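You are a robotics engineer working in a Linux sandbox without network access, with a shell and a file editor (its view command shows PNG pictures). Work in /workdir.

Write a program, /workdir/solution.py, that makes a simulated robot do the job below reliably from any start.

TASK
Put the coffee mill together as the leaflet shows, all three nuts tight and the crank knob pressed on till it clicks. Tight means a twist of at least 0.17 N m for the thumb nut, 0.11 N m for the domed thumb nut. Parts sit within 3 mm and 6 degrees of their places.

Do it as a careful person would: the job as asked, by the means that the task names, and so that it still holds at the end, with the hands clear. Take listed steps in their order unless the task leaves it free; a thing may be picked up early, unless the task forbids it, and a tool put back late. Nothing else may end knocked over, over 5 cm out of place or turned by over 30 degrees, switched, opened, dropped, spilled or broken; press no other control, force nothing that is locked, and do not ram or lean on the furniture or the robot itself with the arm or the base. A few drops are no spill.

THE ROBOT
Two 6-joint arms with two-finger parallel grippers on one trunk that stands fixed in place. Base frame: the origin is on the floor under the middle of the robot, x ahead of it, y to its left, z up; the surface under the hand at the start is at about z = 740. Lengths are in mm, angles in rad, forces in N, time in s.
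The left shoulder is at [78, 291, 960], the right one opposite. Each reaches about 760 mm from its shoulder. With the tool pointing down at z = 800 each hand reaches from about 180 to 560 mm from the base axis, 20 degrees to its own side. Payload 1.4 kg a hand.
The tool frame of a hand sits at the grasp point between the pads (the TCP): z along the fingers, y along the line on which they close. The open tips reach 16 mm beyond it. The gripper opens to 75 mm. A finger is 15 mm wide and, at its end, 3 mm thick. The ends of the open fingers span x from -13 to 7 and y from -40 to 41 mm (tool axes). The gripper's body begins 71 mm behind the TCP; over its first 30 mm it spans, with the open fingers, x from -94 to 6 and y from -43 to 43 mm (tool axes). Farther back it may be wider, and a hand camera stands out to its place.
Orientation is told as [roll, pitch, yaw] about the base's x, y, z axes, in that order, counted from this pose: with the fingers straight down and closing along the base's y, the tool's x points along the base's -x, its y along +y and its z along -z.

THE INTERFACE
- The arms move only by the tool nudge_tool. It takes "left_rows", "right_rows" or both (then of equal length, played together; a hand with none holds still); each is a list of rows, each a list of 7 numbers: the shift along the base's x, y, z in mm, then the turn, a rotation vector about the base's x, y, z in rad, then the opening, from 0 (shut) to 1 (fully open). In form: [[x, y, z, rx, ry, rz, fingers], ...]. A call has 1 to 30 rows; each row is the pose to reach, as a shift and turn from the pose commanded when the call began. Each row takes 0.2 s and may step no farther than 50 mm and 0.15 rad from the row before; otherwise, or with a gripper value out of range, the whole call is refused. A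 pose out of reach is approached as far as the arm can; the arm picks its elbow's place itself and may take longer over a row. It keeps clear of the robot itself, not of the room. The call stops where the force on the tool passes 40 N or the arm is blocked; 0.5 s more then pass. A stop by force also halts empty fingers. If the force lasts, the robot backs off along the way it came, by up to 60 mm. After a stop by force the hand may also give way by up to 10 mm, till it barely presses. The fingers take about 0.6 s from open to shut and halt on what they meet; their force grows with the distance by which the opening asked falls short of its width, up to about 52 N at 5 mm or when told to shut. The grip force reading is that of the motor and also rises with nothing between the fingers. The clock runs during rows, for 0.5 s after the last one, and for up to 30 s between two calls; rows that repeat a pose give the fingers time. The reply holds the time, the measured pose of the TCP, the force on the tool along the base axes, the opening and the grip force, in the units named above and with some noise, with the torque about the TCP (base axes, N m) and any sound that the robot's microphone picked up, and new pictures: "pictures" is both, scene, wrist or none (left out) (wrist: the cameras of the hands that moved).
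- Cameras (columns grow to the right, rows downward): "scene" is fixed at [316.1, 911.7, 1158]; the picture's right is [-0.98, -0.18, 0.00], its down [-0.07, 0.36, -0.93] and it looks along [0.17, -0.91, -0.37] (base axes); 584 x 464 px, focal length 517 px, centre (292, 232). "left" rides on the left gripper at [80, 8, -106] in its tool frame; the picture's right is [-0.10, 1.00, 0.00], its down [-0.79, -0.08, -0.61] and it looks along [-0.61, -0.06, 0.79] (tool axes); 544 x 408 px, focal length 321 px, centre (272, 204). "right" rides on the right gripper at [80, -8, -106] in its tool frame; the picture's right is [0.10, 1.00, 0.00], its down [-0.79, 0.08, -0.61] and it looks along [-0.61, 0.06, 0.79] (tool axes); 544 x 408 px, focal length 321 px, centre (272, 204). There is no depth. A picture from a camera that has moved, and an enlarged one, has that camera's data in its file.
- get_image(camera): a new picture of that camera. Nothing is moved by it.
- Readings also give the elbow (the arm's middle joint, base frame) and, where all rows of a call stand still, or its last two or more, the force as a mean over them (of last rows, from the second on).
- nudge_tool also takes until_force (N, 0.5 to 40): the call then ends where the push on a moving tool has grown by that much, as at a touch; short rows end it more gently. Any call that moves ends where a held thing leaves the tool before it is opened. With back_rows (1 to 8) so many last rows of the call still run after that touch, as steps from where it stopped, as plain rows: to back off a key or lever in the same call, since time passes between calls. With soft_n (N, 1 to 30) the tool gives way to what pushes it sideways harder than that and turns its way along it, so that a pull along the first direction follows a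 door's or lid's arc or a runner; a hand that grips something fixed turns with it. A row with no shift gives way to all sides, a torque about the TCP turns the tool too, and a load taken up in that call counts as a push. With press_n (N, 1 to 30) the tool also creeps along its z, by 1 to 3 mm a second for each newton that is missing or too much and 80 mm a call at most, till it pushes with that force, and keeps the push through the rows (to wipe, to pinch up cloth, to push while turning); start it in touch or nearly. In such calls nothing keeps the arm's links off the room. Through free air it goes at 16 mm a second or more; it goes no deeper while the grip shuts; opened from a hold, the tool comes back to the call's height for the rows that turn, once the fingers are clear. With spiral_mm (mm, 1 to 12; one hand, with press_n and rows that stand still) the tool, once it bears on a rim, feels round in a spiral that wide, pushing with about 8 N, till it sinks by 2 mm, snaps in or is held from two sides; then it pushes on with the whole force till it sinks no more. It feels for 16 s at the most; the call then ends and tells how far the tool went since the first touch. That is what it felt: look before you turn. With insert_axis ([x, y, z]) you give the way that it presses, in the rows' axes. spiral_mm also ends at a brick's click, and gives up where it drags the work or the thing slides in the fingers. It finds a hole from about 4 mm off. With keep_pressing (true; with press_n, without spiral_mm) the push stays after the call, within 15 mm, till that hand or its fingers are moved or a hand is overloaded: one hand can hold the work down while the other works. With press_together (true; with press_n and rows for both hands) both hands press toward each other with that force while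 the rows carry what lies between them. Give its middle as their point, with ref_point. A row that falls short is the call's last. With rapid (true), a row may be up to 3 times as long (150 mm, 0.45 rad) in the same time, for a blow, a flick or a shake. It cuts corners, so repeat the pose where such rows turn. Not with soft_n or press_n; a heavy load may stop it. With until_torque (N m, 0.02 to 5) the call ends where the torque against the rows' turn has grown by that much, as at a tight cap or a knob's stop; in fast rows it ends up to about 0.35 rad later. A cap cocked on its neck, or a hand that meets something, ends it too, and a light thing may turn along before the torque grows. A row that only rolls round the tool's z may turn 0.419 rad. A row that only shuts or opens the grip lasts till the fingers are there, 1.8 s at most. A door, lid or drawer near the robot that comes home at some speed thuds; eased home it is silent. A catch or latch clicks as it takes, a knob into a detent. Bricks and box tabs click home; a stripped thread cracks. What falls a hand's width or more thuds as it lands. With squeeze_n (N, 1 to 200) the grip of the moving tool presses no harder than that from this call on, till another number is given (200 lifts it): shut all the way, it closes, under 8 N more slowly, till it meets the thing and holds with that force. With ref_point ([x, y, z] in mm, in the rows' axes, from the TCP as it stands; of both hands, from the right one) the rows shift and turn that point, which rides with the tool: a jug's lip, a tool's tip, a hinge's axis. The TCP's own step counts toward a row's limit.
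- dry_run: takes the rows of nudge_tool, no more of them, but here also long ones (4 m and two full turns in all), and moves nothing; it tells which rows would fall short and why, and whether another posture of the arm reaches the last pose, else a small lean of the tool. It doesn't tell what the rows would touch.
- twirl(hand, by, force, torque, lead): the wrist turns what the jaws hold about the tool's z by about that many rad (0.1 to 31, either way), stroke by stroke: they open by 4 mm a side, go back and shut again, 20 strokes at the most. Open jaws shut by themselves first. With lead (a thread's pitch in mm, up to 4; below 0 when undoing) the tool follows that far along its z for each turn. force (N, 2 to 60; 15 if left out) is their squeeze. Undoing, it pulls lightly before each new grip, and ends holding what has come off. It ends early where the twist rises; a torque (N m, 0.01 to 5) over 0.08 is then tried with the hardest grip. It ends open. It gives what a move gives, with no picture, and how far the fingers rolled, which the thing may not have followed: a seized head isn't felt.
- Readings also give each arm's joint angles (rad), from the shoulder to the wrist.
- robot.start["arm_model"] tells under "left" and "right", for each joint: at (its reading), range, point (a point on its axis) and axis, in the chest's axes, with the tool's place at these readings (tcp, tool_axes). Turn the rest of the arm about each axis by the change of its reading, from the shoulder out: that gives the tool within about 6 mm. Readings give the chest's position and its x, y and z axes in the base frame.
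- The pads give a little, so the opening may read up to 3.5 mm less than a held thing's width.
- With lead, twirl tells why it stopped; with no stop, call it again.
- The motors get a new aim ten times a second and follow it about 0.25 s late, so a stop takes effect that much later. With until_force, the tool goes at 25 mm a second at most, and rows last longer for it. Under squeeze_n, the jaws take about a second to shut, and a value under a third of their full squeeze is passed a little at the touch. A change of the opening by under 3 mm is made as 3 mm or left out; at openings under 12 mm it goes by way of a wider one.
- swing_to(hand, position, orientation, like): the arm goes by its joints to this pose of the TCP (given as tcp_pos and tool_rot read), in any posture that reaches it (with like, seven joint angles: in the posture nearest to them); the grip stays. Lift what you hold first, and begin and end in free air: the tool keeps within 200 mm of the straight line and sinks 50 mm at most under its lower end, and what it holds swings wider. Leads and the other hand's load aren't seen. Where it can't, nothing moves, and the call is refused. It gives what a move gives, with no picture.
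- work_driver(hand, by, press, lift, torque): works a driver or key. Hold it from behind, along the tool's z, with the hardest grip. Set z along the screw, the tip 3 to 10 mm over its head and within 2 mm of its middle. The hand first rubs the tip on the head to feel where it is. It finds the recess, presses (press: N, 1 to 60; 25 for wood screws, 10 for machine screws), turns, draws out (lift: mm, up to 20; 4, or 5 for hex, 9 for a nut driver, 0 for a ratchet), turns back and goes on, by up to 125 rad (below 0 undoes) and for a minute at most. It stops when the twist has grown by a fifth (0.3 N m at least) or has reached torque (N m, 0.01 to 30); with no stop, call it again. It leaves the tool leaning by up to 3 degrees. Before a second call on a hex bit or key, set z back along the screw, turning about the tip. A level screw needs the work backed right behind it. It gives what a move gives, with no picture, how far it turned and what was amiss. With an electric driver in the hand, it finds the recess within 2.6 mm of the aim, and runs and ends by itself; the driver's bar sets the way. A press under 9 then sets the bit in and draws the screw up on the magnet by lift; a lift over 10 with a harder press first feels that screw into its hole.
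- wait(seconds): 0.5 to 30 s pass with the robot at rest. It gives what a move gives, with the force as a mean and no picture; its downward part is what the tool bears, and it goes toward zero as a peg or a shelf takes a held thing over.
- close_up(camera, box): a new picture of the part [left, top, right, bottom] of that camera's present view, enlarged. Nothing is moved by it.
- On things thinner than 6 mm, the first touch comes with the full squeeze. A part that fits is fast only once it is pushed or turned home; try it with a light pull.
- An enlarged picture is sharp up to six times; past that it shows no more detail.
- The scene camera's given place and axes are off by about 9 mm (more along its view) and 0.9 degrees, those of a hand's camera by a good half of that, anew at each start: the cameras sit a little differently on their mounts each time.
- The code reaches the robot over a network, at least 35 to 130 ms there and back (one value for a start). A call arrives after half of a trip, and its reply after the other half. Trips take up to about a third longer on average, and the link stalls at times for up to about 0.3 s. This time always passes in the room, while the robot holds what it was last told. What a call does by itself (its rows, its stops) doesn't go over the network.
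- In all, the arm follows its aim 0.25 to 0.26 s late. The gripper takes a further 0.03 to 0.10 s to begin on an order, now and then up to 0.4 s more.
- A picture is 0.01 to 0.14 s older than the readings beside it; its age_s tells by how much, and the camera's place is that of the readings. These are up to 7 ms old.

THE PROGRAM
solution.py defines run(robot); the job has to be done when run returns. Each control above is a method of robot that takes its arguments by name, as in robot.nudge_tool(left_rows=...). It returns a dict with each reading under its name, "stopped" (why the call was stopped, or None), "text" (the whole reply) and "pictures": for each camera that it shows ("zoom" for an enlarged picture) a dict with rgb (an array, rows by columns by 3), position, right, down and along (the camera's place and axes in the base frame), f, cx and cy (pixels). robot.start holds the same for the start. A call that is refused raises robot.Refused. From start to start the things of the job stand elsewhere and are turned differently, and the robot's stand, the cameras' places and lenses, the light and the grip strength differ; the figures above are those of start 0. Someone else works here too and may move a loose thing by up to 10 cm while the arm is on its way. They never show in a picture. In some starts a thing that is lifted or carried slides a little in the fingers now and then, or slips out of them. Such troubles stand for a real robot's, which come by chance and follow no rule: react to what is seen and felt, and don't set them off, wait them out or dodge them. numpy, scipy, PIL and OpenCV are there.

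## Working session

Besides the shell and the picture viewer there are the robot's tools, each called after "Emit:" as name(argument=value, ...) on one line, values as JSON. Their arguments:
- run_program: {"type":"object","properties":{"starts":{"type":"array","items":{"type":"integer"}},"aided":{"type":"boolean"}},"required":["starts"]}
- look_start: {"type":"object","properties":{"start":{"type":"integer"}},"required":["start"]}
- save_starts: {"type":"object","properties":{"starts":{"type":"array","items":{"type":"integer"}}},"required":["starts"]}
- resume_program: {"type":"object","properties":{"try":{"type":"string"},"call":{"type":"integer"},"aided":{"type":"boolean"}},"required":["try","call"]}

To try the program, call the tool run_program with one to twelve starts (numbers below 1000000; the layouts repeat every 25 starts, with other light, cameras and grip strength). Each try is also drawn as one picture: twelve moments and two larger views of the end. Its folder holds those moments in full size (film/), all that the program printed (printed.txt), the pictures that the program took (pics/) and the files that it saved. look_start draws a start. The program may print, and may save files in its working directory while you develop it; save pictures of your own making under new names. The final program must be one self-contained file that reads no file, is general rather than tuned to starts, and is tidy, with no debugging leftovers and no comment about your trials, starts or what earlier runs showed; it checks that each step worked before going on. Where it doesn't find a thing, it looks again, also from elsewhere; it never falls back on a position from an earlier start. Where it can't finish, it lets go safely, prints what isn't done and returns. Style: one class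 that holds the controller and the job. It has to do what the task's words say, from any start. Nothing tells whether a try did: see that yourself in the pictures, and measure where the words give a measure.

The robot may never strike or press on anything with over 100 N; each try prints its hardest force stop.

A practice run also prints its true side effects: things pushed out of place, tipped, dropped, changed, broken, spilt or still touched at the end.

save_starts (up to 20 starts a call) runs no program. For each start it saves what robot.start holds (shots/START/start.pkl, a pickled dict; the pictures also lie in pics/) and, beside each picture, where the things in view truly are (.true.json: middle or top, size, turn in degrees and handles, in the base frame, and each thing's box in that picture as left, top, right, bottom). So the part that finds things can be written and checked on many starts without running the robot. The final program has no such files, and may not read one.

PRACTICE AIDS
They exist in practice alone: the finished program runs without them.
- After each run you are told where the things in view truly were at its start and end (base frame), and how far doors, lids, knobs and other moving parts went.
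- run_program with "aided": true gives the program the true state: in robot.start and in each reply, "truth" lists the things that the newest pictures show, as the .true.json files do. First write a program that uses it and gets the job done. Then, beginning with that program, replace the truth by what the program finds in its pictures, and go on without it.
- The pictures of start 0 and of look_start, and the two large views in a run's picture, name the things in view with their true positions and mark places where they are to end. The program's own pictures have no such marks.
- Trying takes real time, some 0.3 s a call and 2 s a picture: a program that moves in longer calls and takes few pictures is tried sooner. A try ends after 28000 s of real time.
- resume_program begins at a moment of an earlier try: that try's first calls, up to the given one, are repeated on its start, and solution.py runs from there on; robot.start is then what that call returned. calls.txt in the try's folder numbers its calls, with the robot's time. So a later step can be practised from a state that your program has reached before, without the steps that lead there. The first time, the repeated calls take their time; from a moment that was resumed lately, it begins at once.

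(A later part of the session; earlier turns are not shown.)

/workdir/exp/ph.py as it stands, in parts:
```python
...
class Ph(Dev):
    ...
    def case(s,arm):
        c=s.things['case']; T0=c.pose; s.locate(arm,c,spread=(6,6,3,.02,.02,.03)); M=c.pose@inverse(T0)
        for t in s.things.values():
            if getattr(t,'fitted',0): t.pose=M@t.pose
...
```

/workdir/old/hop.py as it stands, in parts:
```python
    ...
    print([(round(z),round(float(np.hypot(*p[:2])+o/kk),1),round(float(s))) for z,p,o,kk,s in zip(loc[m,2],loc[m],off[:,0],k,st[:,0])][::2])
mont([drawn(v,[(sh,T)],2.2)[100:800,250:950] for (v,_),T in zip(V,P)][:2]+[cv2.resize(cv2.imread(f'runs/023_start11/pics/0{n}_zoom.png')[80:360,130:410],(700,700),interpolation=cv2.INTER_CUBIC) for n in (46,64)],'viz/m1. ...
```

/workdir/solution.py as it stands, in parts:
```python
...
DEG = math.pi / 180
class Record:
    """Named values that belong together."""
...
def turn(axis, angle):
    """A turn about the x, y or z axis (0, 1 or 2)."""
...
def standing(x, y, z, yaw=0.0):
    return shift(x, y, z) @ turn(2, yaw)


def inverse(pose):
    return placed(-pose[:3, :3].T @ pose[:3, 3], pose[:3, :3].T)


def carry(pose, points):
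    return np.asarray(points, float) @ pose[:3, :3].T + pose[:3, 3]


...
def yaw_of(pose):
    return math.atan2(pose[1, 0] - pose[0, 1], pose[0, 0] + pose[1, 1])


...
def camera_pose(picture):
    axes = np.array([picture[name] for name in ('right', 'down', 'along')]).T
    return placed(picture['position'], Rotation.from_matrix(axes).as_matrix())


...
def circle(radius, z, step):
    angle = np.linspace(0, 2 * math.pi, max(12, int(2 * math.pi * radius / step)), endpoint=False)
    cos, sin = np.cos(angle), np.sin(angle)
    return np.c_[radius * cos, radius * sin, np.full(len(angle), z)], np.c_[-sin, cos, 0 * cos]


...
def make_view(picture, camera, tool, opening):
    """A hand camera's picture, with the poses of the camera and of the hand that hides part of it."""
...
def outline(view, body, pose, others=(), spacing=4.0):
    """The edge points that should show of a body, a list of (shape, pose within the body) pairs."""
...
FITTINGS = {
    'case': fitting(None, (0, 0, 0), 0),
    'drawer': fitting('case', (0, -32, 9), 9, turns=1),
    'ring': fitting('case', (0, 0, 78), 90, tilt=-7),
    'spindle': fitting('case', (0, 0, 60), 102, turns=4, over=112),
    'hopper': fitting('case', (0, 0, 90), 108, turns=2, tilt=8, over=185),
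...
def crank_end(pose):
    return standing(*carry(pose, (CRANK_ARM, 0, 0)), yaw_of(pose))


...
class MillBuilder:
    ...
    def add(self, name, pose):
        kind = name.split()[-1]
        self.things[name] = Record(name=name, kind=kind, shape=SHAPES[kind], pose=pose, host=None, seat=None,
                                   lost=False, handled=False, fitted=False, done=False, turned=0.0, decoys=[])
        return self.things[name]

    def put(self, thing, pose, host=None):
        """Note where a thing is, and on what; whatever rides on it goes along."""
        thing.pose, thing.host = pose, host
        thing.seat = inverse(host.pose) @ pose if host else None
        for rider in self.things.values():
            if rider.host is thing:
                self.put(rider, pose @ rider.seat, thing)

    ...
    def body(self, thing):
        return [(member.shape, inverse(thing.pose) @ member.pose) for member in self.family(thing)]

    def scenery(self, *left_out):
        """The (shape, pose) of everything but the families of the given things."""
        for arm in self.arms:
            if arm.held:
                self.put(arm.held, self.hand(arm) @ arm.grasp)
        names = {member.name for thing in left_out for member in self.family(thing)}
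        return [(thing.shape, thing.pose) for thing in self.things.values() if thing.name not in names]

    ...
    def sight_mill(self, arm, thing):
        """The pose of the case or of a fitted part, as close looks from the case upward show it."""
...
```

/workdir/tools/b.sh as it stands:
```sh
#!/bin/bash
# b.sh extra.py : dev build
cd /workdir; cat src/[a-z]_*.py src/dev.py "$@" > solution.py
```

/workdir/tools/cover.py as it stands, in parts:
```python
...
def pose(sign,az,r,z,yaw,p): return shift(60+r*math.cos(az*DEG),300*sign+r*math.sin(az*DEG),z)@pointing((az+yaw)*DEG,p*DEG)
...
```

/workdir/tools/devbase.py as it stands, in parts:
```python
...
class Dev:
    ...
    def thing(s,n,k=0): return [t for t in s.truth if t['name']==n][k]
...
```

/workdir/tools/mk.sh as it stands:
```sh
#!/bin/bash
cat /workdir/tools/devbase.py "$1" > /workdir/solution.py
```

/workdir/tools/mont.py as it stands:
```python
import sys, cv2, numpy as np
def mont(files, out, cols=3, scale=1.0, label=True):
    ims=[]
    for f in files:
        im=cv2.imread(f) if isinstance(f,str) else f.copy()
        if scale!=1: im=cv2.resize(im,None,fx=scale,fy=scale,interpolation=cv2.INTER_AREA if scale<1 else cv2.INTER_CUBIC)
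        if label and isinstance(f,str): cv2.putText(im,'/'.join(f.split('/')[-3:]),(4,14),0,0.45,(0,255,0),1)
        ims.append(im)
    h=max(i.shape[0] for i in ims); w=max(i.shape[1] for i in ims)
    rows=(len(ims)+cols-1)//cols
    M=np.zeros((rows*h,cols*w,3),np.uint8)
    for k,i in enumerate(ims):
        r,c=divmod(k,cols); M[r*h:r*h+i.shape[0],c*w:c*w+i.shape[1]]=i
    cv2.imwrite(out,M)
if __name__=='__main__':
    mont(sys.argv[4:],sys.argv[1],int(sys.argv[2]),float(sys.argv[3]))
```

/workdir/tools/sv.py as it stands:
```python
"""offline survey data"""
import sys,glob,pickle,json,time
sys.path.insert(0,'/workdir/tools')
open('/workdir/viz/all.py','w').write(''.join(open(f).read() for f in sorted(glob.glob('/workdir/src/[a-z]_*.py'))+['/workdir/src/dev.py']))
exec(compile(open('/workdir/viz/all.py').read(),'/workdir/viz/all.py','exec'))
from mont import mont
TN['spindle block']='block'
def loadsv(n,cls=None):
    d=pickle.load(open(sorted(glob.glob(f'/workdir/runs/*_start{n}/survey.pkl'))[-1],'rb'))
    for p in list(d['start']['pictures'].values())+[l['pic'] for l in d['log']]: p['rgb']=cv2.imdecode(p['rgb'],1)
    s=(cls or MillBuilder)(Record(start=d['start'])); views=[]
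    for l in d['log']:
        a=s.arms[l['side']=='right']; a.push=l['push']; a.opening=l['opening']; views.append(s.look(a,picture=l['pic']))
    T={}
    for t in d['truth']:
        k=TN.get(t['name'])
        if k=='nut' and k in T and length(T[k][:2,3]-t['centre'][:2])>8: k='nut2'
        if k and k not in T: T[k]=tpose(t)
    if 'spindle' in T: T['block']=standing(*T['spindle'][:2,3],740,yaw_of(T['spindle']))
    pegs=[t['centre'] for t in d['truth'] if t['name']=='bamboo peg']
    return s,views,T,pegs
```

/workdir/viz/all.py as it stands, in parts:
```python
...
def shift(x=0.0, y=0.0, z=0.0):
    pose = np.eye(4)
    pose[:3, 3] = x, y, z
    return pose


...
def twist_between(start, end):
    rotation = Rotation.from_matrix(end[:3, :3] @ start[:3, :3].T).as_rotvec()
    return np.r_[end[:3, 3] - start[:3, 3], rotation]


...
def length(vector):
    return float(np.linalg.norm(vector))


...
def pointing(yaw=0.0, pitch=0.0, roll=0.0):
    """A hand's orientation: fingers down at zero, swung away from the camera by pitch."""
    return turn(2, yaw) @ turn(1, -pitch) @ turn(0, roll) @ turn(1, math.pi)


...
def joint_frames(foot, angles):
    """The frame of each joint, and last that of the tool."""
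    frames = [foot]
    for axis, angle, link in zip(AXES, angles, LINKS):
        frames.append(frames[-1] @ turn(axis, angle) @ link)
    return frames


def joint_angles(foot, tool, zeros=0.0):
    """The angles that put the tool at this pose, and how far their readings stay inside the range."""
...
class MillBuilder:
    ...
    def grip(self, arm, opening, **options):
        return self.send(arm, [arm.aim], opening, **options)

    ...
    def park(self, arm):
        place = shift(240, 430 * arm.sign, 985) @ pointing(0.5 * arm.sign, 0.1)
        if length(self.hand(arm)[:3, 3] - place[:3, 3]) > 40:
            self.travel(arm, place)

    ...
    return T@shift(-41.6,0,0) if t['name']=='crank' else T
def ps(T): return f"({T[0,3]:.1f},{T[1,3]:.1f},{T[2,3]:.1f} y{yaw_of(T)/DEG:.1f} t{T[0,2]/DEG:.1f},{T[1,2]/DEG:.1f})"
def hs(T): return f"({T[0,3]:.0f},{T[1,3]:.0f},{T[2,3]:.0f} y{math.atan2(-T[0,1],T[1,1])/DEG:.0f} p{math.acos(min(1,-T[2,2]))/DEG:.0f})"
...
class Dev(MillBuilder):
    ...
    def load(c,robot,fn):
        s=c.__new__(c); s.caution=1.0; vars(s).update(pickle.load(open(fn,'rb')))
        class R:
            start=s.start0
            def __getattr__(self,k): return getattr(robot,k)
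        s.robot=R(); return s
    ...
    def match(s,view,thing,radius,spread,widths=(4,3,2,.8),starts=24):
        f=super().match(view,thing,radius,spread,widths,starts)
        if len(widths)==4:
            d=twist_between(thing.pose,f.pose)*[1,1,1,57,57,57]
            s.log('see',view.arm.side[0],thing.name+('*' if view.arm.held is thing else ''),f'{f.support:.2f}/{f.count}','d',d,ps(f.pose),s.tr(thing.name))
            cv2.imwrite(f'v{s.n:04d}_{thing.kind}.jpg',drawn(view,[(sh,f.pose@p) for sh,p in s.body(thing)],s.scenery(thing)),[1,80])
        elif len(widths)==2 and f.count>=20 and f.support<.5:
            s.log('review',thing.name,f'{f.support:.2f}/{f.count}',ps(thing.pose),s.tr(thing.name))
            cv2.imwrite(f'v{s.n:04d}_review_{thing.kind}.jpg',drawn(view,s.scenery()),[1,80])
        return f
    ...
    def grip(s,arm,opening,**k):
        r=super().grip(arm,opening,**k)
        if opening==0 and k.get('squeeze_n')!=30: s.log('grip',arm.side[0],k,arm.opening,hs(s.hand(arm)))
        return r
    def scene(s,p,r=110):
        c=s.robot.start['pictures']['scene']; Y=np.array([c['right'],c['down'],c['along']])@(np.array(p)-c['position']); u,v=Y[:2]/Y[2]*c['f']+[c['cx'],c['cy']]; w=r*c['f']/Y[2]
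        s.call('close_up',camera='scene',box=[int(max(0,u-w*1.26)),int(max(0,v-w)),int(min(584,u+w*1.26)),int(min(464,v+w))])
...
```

View /tmp/m.png

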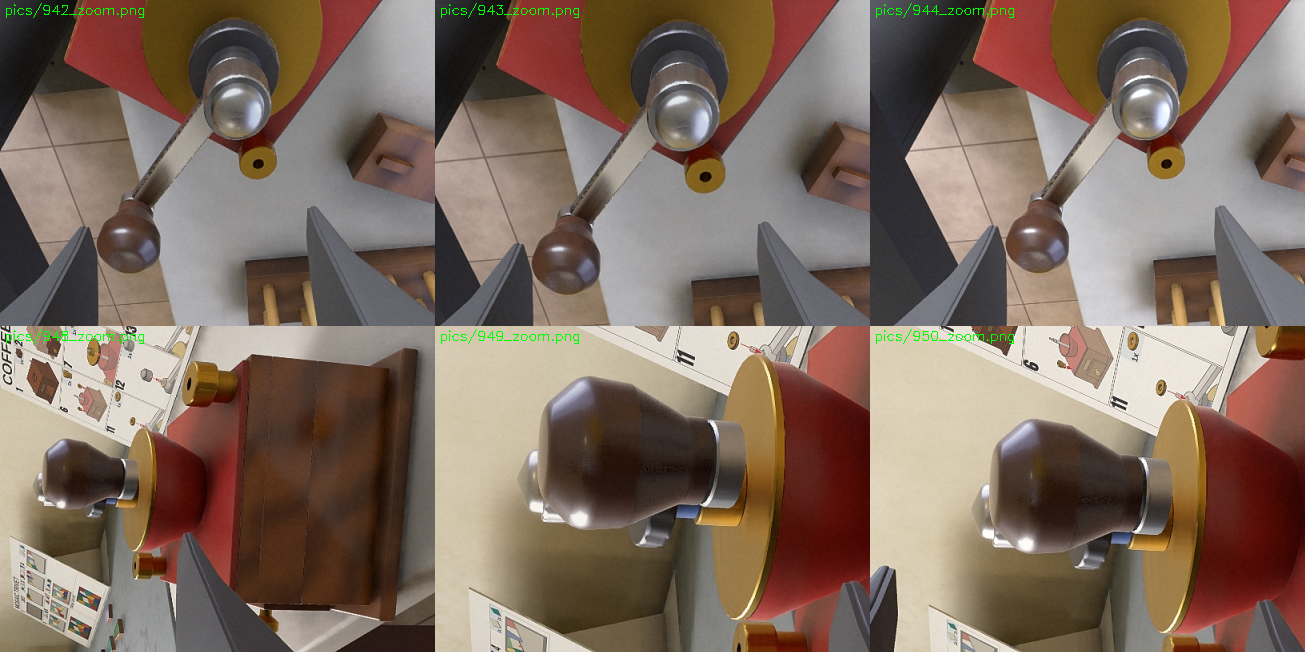

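```bash
cd /workdir && sed -n 1,200p src/c_vis.py | grep -v '^\s*$' | sed -n 1,200p; sed -n 200,230p src/c_vis.py; ls runs/054_start203/pics | head -5
```

```text
# ---------------------------------------------------------------- pictures
MARCH = np.r_[0.6, 1.2, 2, np.arange(3, 230, 2.5)]
FINGER_WIRE = np.array([(7.7, 2, 15.3), (7.7, 7.4, -12.7), (7.9, 22.4, -49.2), (8, 0, 15),
                        (-5.5, 0, 13.3), (-45.6, 1.8, -33.4)])
def make_view(picture, camera, tool, opening):
    """A hand camera's picture, with the poses of the camera and of the hand that hides part of it."""
    rgb = np.asarray(picture['rgb'])
    image = cv2.GaussianBlur(np.sqrt(rgb.astype(np.float32) * 255 + 400), (0, 0), 0.7)
    return Record(rgb=rgb, image=image, f=picture['f'], centre=np.array([picture['cx'], picture['cy']]),
                  size=np.array(rgb.shape[1::-1]), camera=camera, tool=tool, opening=opening,
                  hulls=hand_hulls(round(opening))[:-1], field=None, tints=None)
def project(view, points):
    local = carry(inverse(view.camera), points)
    return local[..., :2] / np.maximum(local[..., 2:], 1) * view.f + view.centre
def sight_lines(view, pixels):
    flat = (np.asarray(pixels, float) - view.centre) / view.f
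    return np.concatenate([flat, np.ones(flat.shape[:-1] + (1,))], -1) @ view.camera[:3, :3].T
def on_level(view, pixels, z):
    lines = sight_lines(view, pixels)
    return view.camera[:3, 3] + lines * ((z - view.camera[2, 3]) / np.minimum(lines[..., 2:], -1e-3))
def sample(image, pixels):
    pixels = (pixels - 0.5).astype(np.float32)
    return cv2.remap(image, pixels[..., 0], pixels[..., 1], cv2.INTER_LINEAR, borderMode=cv2.BORDER_REPLICATE)
def behind_shape(shape, pose, points, eye):
    back = inverse(pose)
    points = carry(back, points)
    lines = carry(back, eye) - points
    ranges = np.linalg.norm(lines, axis=1)
    lines /= ranges[:, None]
    along = ((shape.middle - points) * lines).sum(1)
    miss = np.linalg.norm(points + lines * along[:, None] - shape.middle, axis=1)
    hidden = (miss < shape.reach) & (along > -shape.reach)
    if hidden.any():
        steps = np.maximum(along[hidden] - shape.reach, 0)[:, None] + MARCH[MARCH < 2 * shape.reach]
        steps = np.minimum(steps, ranges[hidden, None])
        hidden[hidden] = filled(shape, points[hidden, None] + lines[hidden, None] * steps[..., None]).any(1)
    return hidden
def in_sight(view, points, blockers):
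    """Which points show in the picture, past the robot and the (shape, pose) pairs."""
    pixels = project(view, points)
    eye, back = view.camera[:3, 3], inverse(view.tool)
    seen = ((pixels > 3) & (pixels < view.size - 3)).all(1) & ~behind_platform(points, eye)
    seen[seen] = ~behind_hulls(view.hulls, carry(back, points[seen]), carry(back, eye), 0.7)
    for shape, pose in blockers:
        seen[seen] = ~behind_shape(shape, pose, points[seen], eye)
    return seen
def edge_normals(view, points, directions):
    """Where edge points lie in the picture, the edges' normals there, and the pixels per mm along them."""
    pixels = project(view, points)
    along = (project(view, points + 0.05 * directions) - pixels) / 0.05
    stretch = np.linalg.norm(along, axis=1) + 1e-9
    return pixels, np.c_[-along[:, 1], along[:, 0]] / stretch[:, None], stretch
def alone(shape):
    return [(shape, np.eye(4))]
def outline(view, body, pose, others=(), spacing=4.0):
    """The edge points that should show of a body, a list of (shape, pose within the body) pairs."""
    eye = view.camera[:3, 3]
    parts = [(shape, pose @ place) for shape, place in body]
    scale = view.f / min(length(carry(place, shape.middle) - eye) for shape, place in parts)
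    points, directions = [], []
    for shape, place in parts:
        local = shape_edges(shape, carry(inverse(place), eye), spacing / scale)
        points.append(carry(place, local[0]))
        directions.append(local[1] @ place[:3, :3].T)
    points = np.concatenate(points)
    pixels, normals, stretch = edge_normals(view, points, np.concatenate(directions))
    seen = stretch > 0.2 * scale
    seen[seen] = in_sight(view, points[seen], [*parts, *others])
    return Record(points=points[seen], pixels=pixels[seen], normals=normals[seen], scale=scale)
def edges_across(view, pixels, normals, width):
    """The three strongest edges within `width` pixels along each normal: offsets and strengths."""
    steps = np.arange(-width - 2, width + 3)
    line = pixels[:, None] + normals[:, None] * steps[:, None]
    aside = np.c_[normals[:, 1], -normals[:, 0]][:, None]
    profile = sum(sample(view.image, line + k * aside) for k in (-1.5, 0, 1.5)) / 3
    slope = np.linalg.norm(profile[:, 2:] - profile[:, :-2], axis=2) / 2
    before, here, after = slope[:, :-2], slope[:, 1:-1], slope[:, 2:]
    strength = np.where((here > before) & (here >= after), here, 0)
    offset = steps[2:-2] + 0.5 * (before - after) / np.minimum(before - 2 * here + after, -1e-6) * (strength > 0)
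    best = np.argsort(-strength, 1)[:, :3]
    return np.take_along_axis(offset, best, 1), np.take_along_axis(strength, best, 1)
def pixel_effects(view, points, pixels, normals, origin):
    """How far each edge point moves along its normal for a twist about the origin."""
    depth = carry(inverse(view.camera), points)[:, 2:]
    slant = -((pixels - view.centre) / view.f * normals).sum(1)
    push = np.c_[normals, slant] * view.f / depth @ view.camera[:3, :3].T
    return np.c_[push, np.cross(points - origin, push)]
def match_edges(effects, offsets, strengths, stiffness, pull, width, blur, starts=1):
    """The twist that best lays the edge points on edges, against a spring that holds the prior.
    Edges that run side by side are easily mistaken for each other; more starts guard against that.
    """
    leeway = np.linalg.inv(effects.T @ effects / len(effects) / (0.16 * width) ** 2 + stiffness)
    twists = np.random.default_rng(0).normal(size=(starts, 6)) @ np.linalg.cholesky(leeway).T
    twists[0] = 0
    quality, rows = np.clip((strengths - 1) / 8, 0, 1) ** 0.7, np.arange(len(effects))
    spreads = (np.geomspace(max(width * 0.6, blur), max(width * 0.25, blur), 7) if starts == 1
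               else np.geomspace(max(width * 0.3, blur), 1.3 * blur, 10))
    for spread in spreads:
        fitness = quality / (1 + ((offsets - (twists @ effects.T)[..., None]) / spread) ** 2) ** 2
        best = fitness.argmax(2)
        weights = np.take_along_axis(fitness, best[..., None], 2)[..., 0] / (2 * blur) ** 2
        information = (effects.T * weights[:, None]) @ effects
        forces = (weights * offsets[rows, best]) @ effects + pull
        twists = np.linalg.solve(information + stiffness, forces[..., None])[..., 0]
    index = (weights.sum(1) * (2 * blur) ** 2 - (twists * (twists @ stiffness - 2 * pull)).sum(1)).argmax()
    hits = (np.abs(offsets - (effects @ twists[index])[:, None]) < 1.6 * blur) & (strengths > 2)
    return twists[index], information[index], hits.any(1)
def refine(view, body, pose, spread, others=(), widths=(3, 1.5, 0.8), prior=None, starts=1):
    """Fit a body's pose to the picture, searching the given widths (mm) in turn.
    spread is the doubt, in the prior pose's own axes, of its three shifts and three turns.
    """
    prior = pose if prior is None else prior
    axes = both_axes(prior[:3, :3])
    stiffness = axes @ np.diag(np.array(spread, float) ** -2) @ axes.T
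    for width in widths:
        edge = outline(view, body, pose, others)
        if len(edge.points) < 10:
            return Record(pose=pose, support=0.0, count=0, information=np.zeros((6, 6)))
        pixels, blur = max(2, round(width * edge.scale)), max(0.75, 0.22 * edge.scale)
        twist, information, hits = match_edges(
            pixel_effects(view, edge.points, edge.pixels, edge.normals, pose[:3, 3]),
            *edges_across(view, edge.pixels, edge.normals, pixels), stiffness, stiffness @ twist_between(pose, prior),
            pixels, blur, starts if width > 1 else 1)
        pose = displaced(pose, twist)
    return Record(pose=pose, support=hits.mean(), count=len(hits), information=information)
def edge_field(image, blur):
    """Edge direction at each pixel as a double angle, of length near one at any clear edge."""
    dx, dy = cv2.Sobel(image, cv2.CV_32F, 1, 0) / 8, cv2.Sobel(image, cv2.CV_32F, 0, 1) / 8
    cos, sin = (dx * dx - dy * dy).sum(2), (2 * dx * dy).sum(2)
    return cv2.GaussianBlur(np.dstack([cos, sin]) / (np.hypot(cos, sin) + 12)[..., None], (0, 0), blur)
def doubled(normals):
    return np.c_[normals[:, 0] ** 2 - normals[:, 1] ** 2, 2 * normals[:, 0] * normals[:, 1]]
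def seek(view, body, pose, radius, others=()):
    """Slide a body across the line of sight, by up to `radius` mm, to where it best meets edges."""
    edge = outline(view, body, pose, others)
    if len(edge.points) < 10:
        return pose
    if view.field is None:
        view.field = edge_field(view.image, max(1.2, 0.4 * edge.scale))
    reach = int(radius * edge.scale) + 1
    field = np.pad(view.field, ((reach, reach), (reach, reach), (0, 0)))
    score = np.zeros((2 * reach + 1, 2 * reach + 1), np.float32)
    for (u, v), direction in zip(edge.pixels.astype(int), doubled(edge.normals).astype(np.float32)):
        score += field[v:v + 2 * reach + 1, u:u + 2 * reach + 1] @ direction
    step = np.array(cv2.minMaxLoc(score)[3]) - reach
    depth = carry(inverse(view.camera), edge.points)[:, 2].mean()
    return shift(*view.camera[:3, :2] @ step * depth / view.f) @ pose
def finger_edges(opening, camera_y):
    """Points on the fingers' edges that the hand's own camera sees, with their directions."""
    found = []
    for side in (-1, 1):
        wire = FINGER_WIRE * (1, side, 1) + (0, side * opening / 2, 0)
        runs = [(0, 1), (1, 2)] + [(3, 4), (4, 5)] * int(side * camera_y < opening / 2 - 6)
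        found += [segment(0.93 * wire[a] + 0.07 * wire[b], 0.13 * wire[a] + 0.87 * wire[b], 1.5) for a, b in runs]
    return np.concatenate([f[0] for f in found]), np.concatenate([f[1] for f in found])
def fit_mount(views, mount):
    """Where the camera sits on the hand, from pictures of its fingers at several openings."""
    views = [copy.copy(view) for view in views]
    wires = [finger_edges(view.opening, mount[1, 3]) for view in views]
    wires = [finger_edges(view.opening, mount[1, 3]) for view in views]
    grid = np.stack(np.meshgrid(*[np.arange(-14, 14.1, 1.0)] * 3), -1).reshape(-1, 3)
    score = -(grid ** 2).sum(1) / 100
    for view, (points, directions) in zip(views, wires):
        view.camera = mount
        normals = edge_normals(view, points[::2], directions[::2])[1]
        seen = sample(edge_field(view.image, 1.2), project(view, points[::2] - grid[:, None]))
        score += (seen * doubled(normals)).sum((1, 2))
    twist = np.r_[grid[score.argmax()], 0, 0, 0]
    stiffness = np.diag(CALIBRATION_SPREAD[11:] ** -2)
    for width in (4, 3, 2, 2):
        parts = []
        for view, (points, directions) in zip(views, wires):
            view.camera = displaced(mount, twist)
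            pixels, normals, _ = edge_normals(view, points, directions)
            parts.append((-pixel_effects(view, points, pixels, normals, view.camera[:3, 3]),
                          *edges_across(view, pixels, normals, width)))
        step, information, hits = match_edges(*map(np.concatenate, zip(*parts)), stiffness, -stiffness @ twist,
                                              width, 0.75)
        twist = twist + step
    return Record(twist=twist, information=information, support=hits.mean())


def loosened(information, spread):
    """The information that is left of a fit when errors of this size come on top."""
    return np.linalg.solve(np.eye(6) + information @ np.diag(np.square(spread)), information)


000_left.json
000_left.png
000_right.json
000_right.png
000_scene.json
```

```bash
cd /workdir && cat tools/dry.py | cut -c1-260
```

```text
"""offline kinematic dry run: dry.py [-v] starts"""
from sv import *
import io,contextlib
V='-v' in sys.argv
class Dry(MillBuilder):
    t=0; depth=0
    def log(s,*a):
        s.lines.append(f'[{s.t:.0f}s c{time.process_time()-s.c0:.0f}]'+' '*s.depth+' '.join(map(str,a)))
        if V: print(s.lines[-1],file=sys.stderr)
    def call(s,control,**a):
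        s.t+=.15
        if control!='nudge_tool': return {}
        arm=s.arms['right_rows' in a]; rows=a[arm.side+'_rows']; s.t+=.5+.2*len(rows); op=rows[-1][6]*75; r={'stopped':None,'text':''}
        if abs(op-arm.asked)>1:
            s.t+=.6; arm.opening=op
            if op==0 and a.get('squeeze_n'):
                s.t+=.5; arm.opening=s.w-1 if arm.side=='left' or s.cur.kind!='knob' or s.cur.host is None else 40
                r['heard']='snap'
        return r
    def drive(s,arm,path,opening=None,touching=False,rest=1,**o):
        r=super().drive(arm,path,opening,True,rest,**o); arm.push=np.zeros(6); arm.readings=path[-1]-arm.calibration[5:11]; arm.aim=arm.readings.copy()
        if o.get('rapid') and touching:
            arm.twist=.05+max(0,s.cur.turned-6.2)*8 ; arm.twist=min(arm.twist,.25 if not s.hard else .4)
        return r
    def grip(s,arm,opening,**o):
        s.hard=o.get('squeeze_n')==200; return super().grip(arm,opening,**o)
    def shows(s,arm,thing):
        lens=make_view(s.robot.start['pictures'][arm.side],s.hand(arm)@camera_mount(arm),s.hand(arm),arm.opening); o=s.scenery(thing)
        return len(outline(lens,s.body(thing),thing.pose,o,spacing=2).pixels)
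    def sight(s,arm,thing,radius=10,spread=None):
        n=s.shows(arm,thing); s.t+=.2
        if n<40: s.log('POORVIEW',thing.name,n,arm.side,hs(s.hand(arm)))
        return thing.pose if n>=10 else None
    def sight_among(s,arm,thing,poses,spread):
        return s.sight(arm,thing)
    def sight_stance(s,arm,thing,radius): return s.sight(arm,thing)
    def threaded(s,arm,trial): return True
    def sight_held(s,arm):
        n=s.shows(arm,arm.held); s.t+=.2
        if n<25: s.log('POORVIEW held',arm.held.name,n)
    def check_turn(s,arm,thing): pass
    def review(s,arm): s.t+=.2
    def travel(s,arm,goal,opening=None,**o):
        try: return super().travel(arm,goal,opening,**o)
        except Setback:
            from t9 import why
            w=arm.opening if arm.held else max(opening or 0,arm.opening); cloud=np.r_[s.cloud(*[arm.held] if arm.held else []),s.partner_cloud(arm)]; tree=cKDTree(cloud)
            f=lambda p:(why(s,arm,p,w,cloud).round(),round(s.load_clearance(arm,p,tree)))
            s.log('NOWAY from',hs(s.hand(arm)),*f(s.hand(arm)),'to',hs(goal),*f(goal))
            if V:
                R=[]
                for path in s.routes(arm,s.angles(arm),s.solve(arm,goal)[0],0,lambda a:0):
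                    P=[s.hand(arm,a) for a in path]; P=[p for p in P if min(length((p-goal)[:3,3]),length((p-P[0])[:3,3]))>60] or P
                    g=[min(s.clearance(arm,p,w,cloud),s.load_clearance(arm,p,tree)) for p in P]; R.append((min(g),len(R),P[np.argmin(g)]))
                g,i,p=max(R,key=lambda r:r[0]); s.log(' best',round(g),i,hs(p),*f(p))
            raise
    def search(s):
        for t in s.things.values(): t.lost=False
        s.disturbed=False
    def survey(s): s.t=60
    def pick(s,arm,t,g): s.cur=t; s.w=g.width; s.log('pick',arm.side,t.name,hs(t.pose@g.pose)); super().pick(arm,t,g)
    def attempt(s,thing,step):
        s.log('=====',thing.name); s.cur=thing
        def logged(t):
            try: return step(t)
            except Setback as e: s.nset=getattr(s,'nset',0)+1; assert s.nset<5,'too many'; s.log('SETBACK',thing.name,e,'<',' '.join(f.name for f in traceback.extract_tb(e.__traceback__)[1:] if f.name!='wrapper')); raise
        return super().attempt(thing,logged)
def tr(name,show=None,result=None):
    def wrapper(s,*a,**k):
        if show: s.log(name,show(s,*a,**k))
        s.depth+=1
        try: r=getattr(MillBuilder,name)(s,*a,**k)
        finally: s.depth-=1
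        if result: s.log(name,'->',result(r))
        return r
    setattr(Dry,name,wrapper)
tr('set_down',lambda s,arm,p,h=None:ps(p)); tr('let_go',lambda s,arm,*a:hs(s.hand(arm))); tr('relay',lambda s,t:t.name)
tr('choose_site',None,ps); tr('choose_dock',None,ps); tr('free_arc',None,lambda r:np.array(r)/DEG); tr('slide_on',lambda s,*a:'')
def setup(n,cls=Dry):
    s,views,T,pegs=loadsv(n,cls); d=pickle.load(open(f'/workdir/viz/cal{n}.pkl','rb')); s.lines=[]; s.c0=time.process_time()
    s.things=d['things']
    for t in s.things.values(): t.fitted=False
    for a,c in zip(s.arms,d['cal']): a.calibration=c; a.aim=a.readings.copy(); a.asked=a.opening
    for t in s.loose():
        t.shape=SHAPES[t.kind]
        k={'first nut':'nut','second nut':'nut2'}.get(t.name,t.name)
        if k in T: s.put(t,d['M']@T[k])
        t.lost=False
    o=np.concatenate([carry(t.pose,t.shape.outline) for t in s.loose()])
    s.bench,s.back=ConvexHull(o[:,:2]).equations,o[:,0].max()+10
    return s
if __name__=='__main__':
  for n in [int(a) for a in sys.argv[1:] if a!='-v']:
    s=setup(n); s.log('case',ps(s.things['case'].pose)); b=io.StringIO()
    try:
        with contextlib.redirect_stdout(b): s.build()
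    except Exception: s.log('CRASH',traceback.format_exc()[-900:] if getattr(s,'nset',0)<5 else 'too many')
    open(f'/workdir/viz/dry{n}.txt','w').write('\n'.join(s.lines))
    c=lambda k:sum(k in l for l in s.lines)
    print(n,f'{s.t:.0f}s cpu{time.process_time()-s.c0:.0f}','relays',c('relay'),'casemoves',c(' case ('),'setbacks',c('SETBACK'),'poor',c('POORVIEW'),'crash',c('CRASH'),b.getvalue().split('\n')[-2:][0][:70],flush=True)
```

```bash
cd /workdir && cat > tools/kn.py <<'EOF'
import json,sys
exec(open('/workdir/solution.py').read())
np.set_printoptions(precision=1,suppress=True,linewidth=190)
def ps(T): return f"({T[0,3]:.1f},{T[1,3]:.1f},{T[2,3]:.1f} y{yaw_of(T)/DEG:.1f} t{T[0,2]/DEG:.1f},{T[1,2]/DEG:.1f})"
D='/workdir/runs/054_start203/pics/'
def pic(n):
    p=json.load(open(D+n+'.json')); p['rgb']=cv2.imread(D+n+'.png')[...,::-1].copy(); return p
M=np.eye(4); M[:3,:3]=np.array([[0.1,1,0],[-.79,.08,-.61],[-.61,.06,.79]]).T; M[:3,3]=80,-8,-106
def view(n):
    p=pic(n); c=camera_pose(p); return make_view(p,c,c@inverse(M),70)
def drawn(view,items,others=()):
    im=view.rgb[...,::-1].copy()
    for p in outline(view,items,np.eye(4),others,7).pixels: cv2.circle(im,(int(p[0]*16-8),int(p[1]*16-8)),12,(0,255,0),-1,cv2.LINE_AA,4)
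    return im
class S(MillBuilder):
    def __init__(s,case,yaw):
        s.things={}; s.arms=[Record(held=None)]; s.setbacks=0; s.views=[view(f'{n}_zoom') for n in (948,949,950,950)]; s.im=[]
        c=s.add('case',case)
        for n,r in list(FITTINGS.items())[1:]:
            t=s.add(n,case); t.done=True; h=s.things[r.host]
            seat=inverse(FITTINGS[r.host].seat)@r.seat
            s.put(t,h.pose@seat@(turn(2,yaw) if n=='spindle' else turn(1,5*DEG) if n=='crank' else np.eye(4)),h)
    def look_at(s,arm,thing,m): s.v=s.views.pop(0); return s.v
    def match(s,view,thing,*a):
        f=super().match(view,thing,*a); print('  ',thing.name,f'{f.support:.2f}/{f.count}',ps(f.pose)); s.im.append(drawn(view,[(sh,f.pose@p) for sh,p in s.body(thing)],s.scenery(thing))); return f
if __name__=='__main__':
    s=S(standing(336.3,131,740,-126*DEG),-3*DEG); v=s.views[0]; c=s.things['case']
    f=s.match(v,c,30,(15,15,15,.05,.05,.05)); case=f.pose; I=[s.im[0]]
    rng=np.random.default_rng(0)
    for yaw in (-3,3,-9,8,-14):
        s=S(case@standing(*rng.normal(size=3)*2,0),yaw*DEG)
        try: p=s.sight_mill(s.arms[0],s.things['crank'])
        except Setback as e: print(e); continue
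        print(yaw,ps(p),'end in tool',carry(inverse(s.v.tool),crank_end(p)[:3,3])); I.append(drawn(s.v,[(sh,p@q) for sh,q in s.body(s.things['crank'])],s.scenery(s.things['crank'])))
    cv2.imwrite('/tmp/m.png',cv2.resize(np.vstack([np.hstack(I[:3]),np.hstack((I+I)[3:6])]),None,fx=.8,fy=.8))
EOF
python tools/kn.py
```

```text
   case 0.38/1630 (310.3,150.5,753.2 y-124.3 t2.2,-1.3)
   case 0.47/1594 (313.7,151.8,755.3 y-127.4 t1.8,-2.5)
   spindle 0.65/836 (321.1,154.6,811.5 y-127.6 t2.6,-3.2)
-3 (326.7,147.3,918.0 y-142.9 t-1.7,-8.2) end in tool [-19.3  14.9  64.6]
   case 0.41/1714 (313.5,158.0,753.1 y-125.5 t1.9,-2.7)
the case is not where it was
   case 0.45/1660 (312.7,152.1,755.5 y-125.8 t2.4,-2.8)
   spindle 0.57/900 (315.5,152.8,813.3 y-134.5 t3.3,-4.4)
-9 (320.5,142.8,920.1 y-140.9 t-0.6,-8.0) end in tool [-15.   11.8  57.5]
   case 0.44/1946 (314.0,155.6,754.6 y-125.4 t2.1,-3.1)
the case is not where it was
   case 0.46/1709 (315.2,160.0,752.8 y-123.1 t2.8,-3.4)
   spindle 0.68/1014 (320.6,158.8,812.1 y-136.4 t3.1,-5.9)
-14 (332.1,155.8,914.4 y-127.7 t0.4,-8.4) end in tool [-4.3 15.4 81.3]
```

View /tmp/m.png

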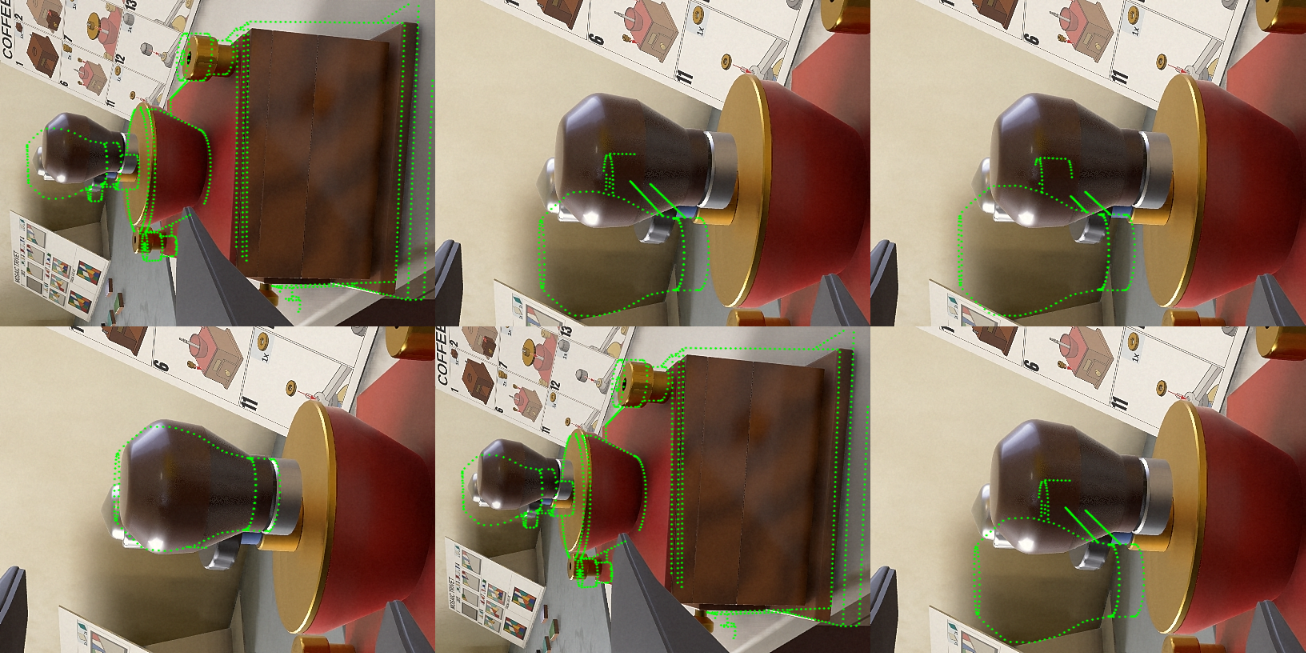

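```bash
cd /workdir && for d in runs/051_* runs/052_*; do tail -n 1 $d/log.txt | grep -o -E '(case|spindle|wheel|crank|washer|dome|knob)T@[0-9]+\([^)]*\)' | tr '\n' ' ' | sed 's/T@[0-9]*//g'; echo; done; python - <<'EOF'
import json,glob
f=sorted(glob.glob('/workdir/shots/*/pics/*scene.true.json'))[0]
for t in json.load(open(f)):
    if isinstance(t,dict) and t.get('name') in('crank','crank knob','spindle'): print(t)
EOF
```

```text
case(380,174,740 y-128 t0) spindle(380,174,800 y-41 t1) wheel(380,174,895 y53 t3) crank(352,141,890 y-131 t10) washer(507,-87,765 y8 t90) dome(369,-67,740 y-6 t0) knob(301,-71,740 y166 t0) 
case(372,122,740 y-116 t0) spindle(372,122,800 y-122 t0) wheel(224,17,0 y-31 t180) crank(507,290,740 y89 t0) washer(658,-129,765 y-111 t23) dome(348,277,740 y-60 t0) knob(331,-34,740 y25 t0) 
case(384,143,740 y-109 t0) spindle(384,143,800 y-112 t1) wheel(384,142,895 y172 t5) crank(371,102,897 y-109 t5) washer(384,141,914 y56 t3) dome(384,142,918 y-47 t1) knob(357,60,902 y93 t5) 
case(346,111,740 y-118 t0) spindle(346,111,800 y-29 t0) wheel(346,111,895 y-20 t5) crank(327,74,896 y-118 t5) washer(346,110,914 y144 t3) dome(346,111,918 y-128 t0) knob(306,35,901 y125 t5) 
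case(343,85,740 y-124 t0) spindle(343,84,800 y-35 t1) wheel(342,84,894 y84 t5) crank(320,49,897 y-124 t5) washer(342,83,914 y-20 t2) dome(342,84,918 y-156 t1) knob(295,12,902 y43 t5) 
case(357,78,740 y-111 t0) spindle(357,79,800 y-23 t0) wheel(357,78,895 y-177 t4) crank(342,40,898 y-112 t4) washer(358,78,914 y-36 t2) dome(358,79,918 y24 t0) knob(326,-1,903 y21 t4) 
case(362,150,740 y-109 t0) spindle(362,149,800 y-109 t1) wheel(362,148,894 y109 t5) crank(348,109,896 y-109 t5) washer(362,148,914 y58 t3) dome(362,148,918 y-27 t1) knob(334,67,902 y-117 t5) 
case(401,155,740 y-86 t0) spindle(401,154,800 y-86 t1) wheel(401,154,894 y-115 t6) crank(404,112,895 y-86 t6) washer(401,153,914 y-160 t4) dome(401,153,918 y86 t1) knob(406,67,900 y-21 t6) 
case(369,115,740 y-103 t0) spindle(369,115,800 y-105 t1) wheel(370,115,894 y-72 t4) crank(361,74,897 y-103 t4) washer(370,114,914 y120 t2) dome(370,115,918 y119 t1) knob(351,31,902 y-62 t4) 
case(377,68,740 y-89 t0) spindle(378,66,800 y-90 t1) wheel(377,65,894 y-106 t6) crank(378,23,894 y-90 t6) washer(378,65,913 y77 t6) dome(378,65,918 y59 t1) knob(322,-36,738 y148 t174) 
case(373,152,740 y-93 t0) spindle(373,152,800 y-94 t0) wheel(373,152,895 y10 t4) crank(371,111,898 y-94 t4) washer(373,151,914 y162 t2) dome(373,152,918 y-33 t0) knob(368,66,903 y-60 t4) 
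case(357,70,740 y-118 t0) spindle(357,70,800 y-32 t0) wheel(357,70,895 y79 t4) crank(337,33,898 y-119 t4) washer(357,69,914 y-163 t2) dome(357,70,918 y-174 t0) knob(316,-6,904 y-158 t4) 
case(386,148,740 y-93 t0) spindle(386,148,800 y-92 t1) wheel(386,147,894 y-73 t5) crank(385,106,896 y-92 t5) washer(387,147,914 y-109 t3) dome(386,147,918 y-93 t1) knob(384,61,901 y-84 t5) 
case(359,182,740 y-100 t0) spindle(359,182,800 y-101 t0) wheel(359,182,895 y-98 t4) crank(352,141,898 y-99 t4) washer(359,181,914 y96 t2) dome(359,182,918 y-178 t0) knob(345,97,903 y90 t4) 
case(322,44,740 y-134 t0) spindle(322,44,800 y-46 t0) wheel(322,44,895 y-66 t4) crank(292,14,898 y-135 t4) washer(322,43,914 y32 t2) dome(322,44,918 y-121 t0) knob(261,-17,903 y104 t4) 
case(370,87,740 y-95 t0) spindle(370,86,800 y-6 t1) wheel(370,85,894 y33 t5) crank(366,44,896 y-96 t5) washer(370,84,914 y149 t2) dome(370,85,918 y159 t1) knob(361,-1,901 y-104 t5) 
case(369,131,740 y-93 t0) spindle(369,130,800 y-1 t1) wheel(369,130,895 y-81 t5) crank(369,88,896 y-91 t5) washer(370,129,914 y104 t3) dome(369,129,918 y-75 t1) knob(368,44,901 y157 t5) 
case(351,133,740 y-117 t0) spindle(351,134,800 y-27 t1) wheel(350,133,894 y-83 t5) crank(332,96,897 y-117 t5) washer(350,133,914 y-160 t2) dome(350,133,918 y47 t1) knob(312,57,902 y57 t5) 
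case(342,39,740 y-126 t0) spindle(341,39,800 y-35 t1) wheel(341,39,894 y-9 t4) crank(317,4,897 y-124 t4) washer(341,38,914 y20 t2) dome(341,38,918 y-88 t1) knob(292,-32,903 y-37 t4) 
case(395,141,740 y-126 t0) spindle(395,140,800 y-36 t0) wheel(395,140,894 y-75 t5) crank(370,106,896 y-126 t5) washer(394,140,914 y178 t2) dome(395,140,918 y-53 t0) knob(344,70,901 y119 t5) 
case(356,108,740 y-119 t0) spindle(356,108,800 y-27 t1) wheel(356,107,895 y138 t5) crank(336,71,897 y-119 t5) washer(356,107,914 y-71 t2) dome(356,107,918 y-37 t1) knob(315,32,902 y46 t5) 
case(337,71,740 y-126 t0) spindle(337,71,800 y-38 t1) wheel(337,71,894 y83 t4) crank(312,37,897 y-126 t4) washer(336,70,914 y70 t3) dome(337,71,918 y116 t1) knob(286,1,902 y-78 t4) 
case(341,110,740 y-118 t0) spindle(341,111,800 y-27 t0) wheel(340,110,894 y-164 t5) crank(322,73,896 y-117 t5) washer(340,110,914 y-71 t3) dome(341,110,918 y-94 t0) knob(302,33,901 y27 t5) 
case(400,170,740 y-109 t0) spindle(398,170,800 y-8 t1) wheel(398,169,893 y113 t8) crank(392,127,892 y-98 t8) washer(560,-83,766 y-121 t0) dome(395,50,740 y73 t0) knob(431,-68,740 y-16 t0) 
```

```bash
cd /workdir && cat exp/d2.py | cut -c1-250; python tools/mont.py /tmp/m.png 3 0.75 runs/054_start203/film/10_1579s.png runs/054_start203/film/11_1767s.png runs/054_start203/pics/000_scene.png
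```

```text
def run(robot):
    s=Dev(robot); rng=np.random.default_rng(int(abs(s.robot.start['left_tcp_pos'][0])*1000)%99991); out=[]
    for op in (5,28,50):
      for arm in s.arms: s.grip(arm,op)
      n=len(out)
      while len(out)<n+70:
        arm=s.arms[int(rng.random()<.6)]; level=arm.sign<0 and rng.random()<.5
        if level: goal=shift(rng.uniform(200,300),rng.uniform(-60,140),rng.uniform(850,930))@pointing(rng.uniform(10,130)*DEG,rng.uniform(65,88)*DEG)@turn(2,rng.choice([0,-1,1])*math.pi/2)
        else: goal=shift(rng.uniform(165,230),arm.sign*rng.uniform(0,420),rng.uniform(750,800))@pointing(rng.uniform(-180,180)*DEG,rng.uniform(-20,45)*DEG)
        q,room=joint_angles(arm.foot,goal); q1,room1=joint_angles(arm.foot,shift(70,0,70)@goal)
        if min(room,room1)<.05: continue
        Q=list(np.linspace(arm.readings,q1,11)[1:])+list(np.linspace(q1,q,21)[1:]); S=joint_frames(arm.foot,arm.readings)[-1]
        rows=[twist_between(S,joint_frames(arm.foot,a)[-1]).tolist()+[op/75] for a in Q]
        try: r=s.robot.dry_run(**{arm.side+'_rows':rows})['text']
        except s.robot.Refused as e: r='REF '+str(e)
        out.append((arm.side,arm.foot,Q,r,op))
    pickle.dump(out,open('probe.pkl','wb'))
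```

View /tmp/m.png

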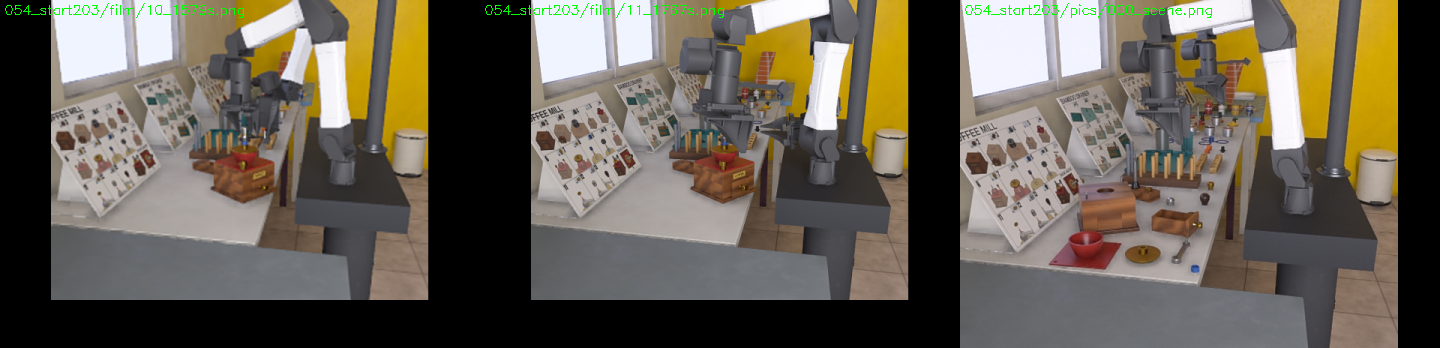

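```bash
cd /workdir && cat > exp/d3.py <<'EOF'
def run(robot):
    s=Dev(robot); rng=np.random.default_rng(int(abs(s.robot.start['left_tcp_pos'][0])*1000)%99991); out=[]; arm=s.arms[1]
    s.park(s.arms[0]); s.grip(arm,70)
    while len(out)<110:
        yaw=rng.uniform(-10,60)*DEG; pitch=rng.choice([84,84,76,68])*DEG
        goal=shift(rng.uniform(170,240),rng.uniform(-20,130),rng.uniform(905,935))@pointing(yaw,pitch)@turn(2,rng.choice([0,-1,1])*math.pi/2 if pitch>80*DEG else 0)
        q,room=joint_angles(arm.foot,goal); q1,room1=joint_angles(arm.foot,shift(110,-30,10)@goal)
        if min(room,room1)<.03 or length(joint_frames(arm.foot,q)[5][:2,3]-(-30,0))>130: continue
        Q=list(np.linspace(arm.readings,q1,6)[1:])+list(np.linspace(q1,q,26)[1:]); S=joint_frames(arm.foot,arm.readings)[-1]
        rows=[twist_between(S,joint_frames(arm.foot,a)[-1]).tolist()+[70/75] for a in Q]
        try: r=s.robot.dry_run(**{arm.side+'_rows':rows})['text']
        except s.robot.Refused as e: r='REF '+str(e)
        out.append((arm.side,arm.foot,Q,r,70))
    pickle.dump(out,open('probe.pkl','wb'))
EOF
sed -i 's/    s.park(s.arms\[0\]); s.grip(arm,70)/    s.back=1e4; s.park(s.arms[0]); s.grip(arm,70)/' exp/d3.py; tools/b.sh exp/d3.py; ls -d runs/051_* | sed -n 8p; d=$(ls -d runs/051_* | sed -n 8p); sed -n '/press_knob/,$p' $d/log.txt | cut -c1-230 | head -40
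```

```text
runs/051_start163
[803 1454s] press_knob 
[805 1464s]  see l case 0.67/1115 d [-0.8 -0.1  1.3 -0.3  0.  -0.8] (395.4,157.3,740.5 y-85.8 t0.2,-0.5) T@0(401,155,740 y-86 t0)
[806 1464s]  see l spindle 0.71/862 d [ 1.1 -0.3  1.1 -0.  -0.6  0.8] (396.7,156.5,801.6 y-80.3 t-0.4,-0.5) T@0(400,154,800 y-80 t1)
[807 1464s]  scan l crank ('(395.5,157.5,907.6 y-79.9 t1.7,-5.3)', array([ -1.7,  -0.3, 107. ])) T@0(407,112,895 y-80 t6)
[808 1474s]  take_crank 
[810 1478s]   see r case 0.74/1501 d [-1.3 -2.8 -1.3 -0.5 -0.2 -0.2] (394.1,154.6,739.2 y-86.0 t0.0,-0.0) T@0(401,155,740 y-86 t0)
[811 1478s]   see r spindle 0.72/1282 d [-1.8 -6.5  0.9  0.  -0.  -1.5] (392.3,148.0,800.1 y-81.6 t-0.0,-0.0) T@0(400,154,800 y-80 t1)
[812 1478s]   scan r crank ('(393.2,150.8,904.0 y-80.9 t0.8,-5.8)', array([  3.5,  -1.6, 104.7])) T@0(407,112,895 y-80 t6)
[815 1491s]  grip r {'squeeze_n': 15} 41.0 (407,56,917 y-6 p84)
[816 1492s]  !! nudge_tool None ['heard: snap']
[816 1492s]  grip r {'squeeze_n': 25} 40.0 (407,56,917 y-7 p84)
[826 1512s]  see l case 0.71/1106 d [0.3 4.8 0.9 0.6 0.6 0.1] (394.4,159.4,740.1 y-85.8 t0.6,-0.6) T@0(401,155,740 y-86 t0)
[827 1512s]  see l spindle 0.73/849 d [ 0.1  2.6  2.8  0.2 -0.1  0.8] (395.2,161.3,803.0 y-85.9 t0.5,-0.8) T@0(401,154,800 y-86 t1)
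[828 1512s]  scan l crank ('(396.2,159.8,906.7 y-85.9 t0.8,-6.1)', array([ -2.2,   0. , 106.6])) T@0(404,112,895 y-86 t6)
[828 1512s] tidy_up 
[829 1522s] END cpu 262
[830 1522s] caseT@0(401,155,740 y-86 t0) drawerT@0(368,152,750 y-86 t0) ringT@357(400,155,818 y120 t0) spindleT@0(401,154,800 y-86 t1) hopperT@0(400,155,830 y-86 t0) lidT@0(401,154,864 y-70 t0) bushT@0(401,154,886 y134 t3) wheelT@
```

Emit:
run_program(starts=[103], aided=true)

```text
start 103: the program ran to its end; ended at 8 s after 112 calls; force stops 0; side effects: none; picture: runs/055_start103/film.png
truly, at the start (base frame, mm): coffee mill case middle [530.0, 188.0, 794.0], turned 26.0 degrees; mill drawer middle [338.0, 198.0, 763.0], turned -102.0 degrees; grinding ring middle [610.0, 7.0, 752.0], turned 34.0 degrees; spindle middle [516.0, -33.0, 813.0], turned -114.0 degrees; hopper middle [514.0, 369.0, 760.0], turned 2.0 degrees; hopper lid middle [388.0, 354.0, 751.0], turned -91.0 degrees; bush middle [263.0, 396.0, 745.0], turned 161.0 degrees; setting wheel middle [319.0, 101.0, 744.0], turned 164.0 degrees; crank middle [306.0, 323.0, 750.0], turned -95.0 degrees; washer middle [468.0, -11.0, 774.0], turned -114.0 degrees; thumb nut middle [301.0, -136.0, 752.0], turned -146.0 degrees; thumb nut middle [714.0, -86.0, 752.0], turned 36.0 degrees; domed thumb nut middle [397.0, 18.0, 751.0], turned -33.0 degrees; crank knob middle [300.0, 0.0, 757.0], turned 52.0 degrees; bamboo rail middle [315.0, -405.0, 751.0], turned -90.0 degrees; bamboo rail middle [373.0, -405.0, 751.0], turned -90.0 degrees
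truly, at the end (base frame, mm): coffee mill case middle [530.0, 188.0, 794.0], turned 26.0 degrees; mill drawer middle [338.0, 198.0, 763.0], turned -102.0 degrees; grinding ring middle [610.0, 7.0, 752.0], turned 34.0 degrees; spindle middle [516.0, -33.0, 813.0], turned -114.0 degrees; hopper middle [514.0, 369.0, 760.0], turned 2.0 degrees; hopper lid middle [388.0, 354.0, 751.0], turned -91.0 degrees; bush middle [263.0, 396.0, 745.0], turned 161.0 degrees; setting wheel middle [319.0, 101.0, 744.0], turned 164.0 degrees; crank middle [306.0, 323.0, 750.0], turned -95.0 degrees; washer middle [468.0, -11.0, 774.0], turned -114.0 degrees; thumb nut middle [301.0, -136.0, 752.0], turned -146.0 degrees; domed thumb nut middle [397.0, 18.0, 751.0], turned -33.0 degrees; crank knob middle [300.0, 0.0, 757.0], turned 52.0 degrees; bamboo rail middle [315.0, -405.0, 751.0], turned -90.0 degrees; bamboo rail middle [373.0, -405.0, 751.0], turned -90.0 degrees; bamboo peg middle [365.0, -199.0, 790.0], turned -90.0 degrees
```

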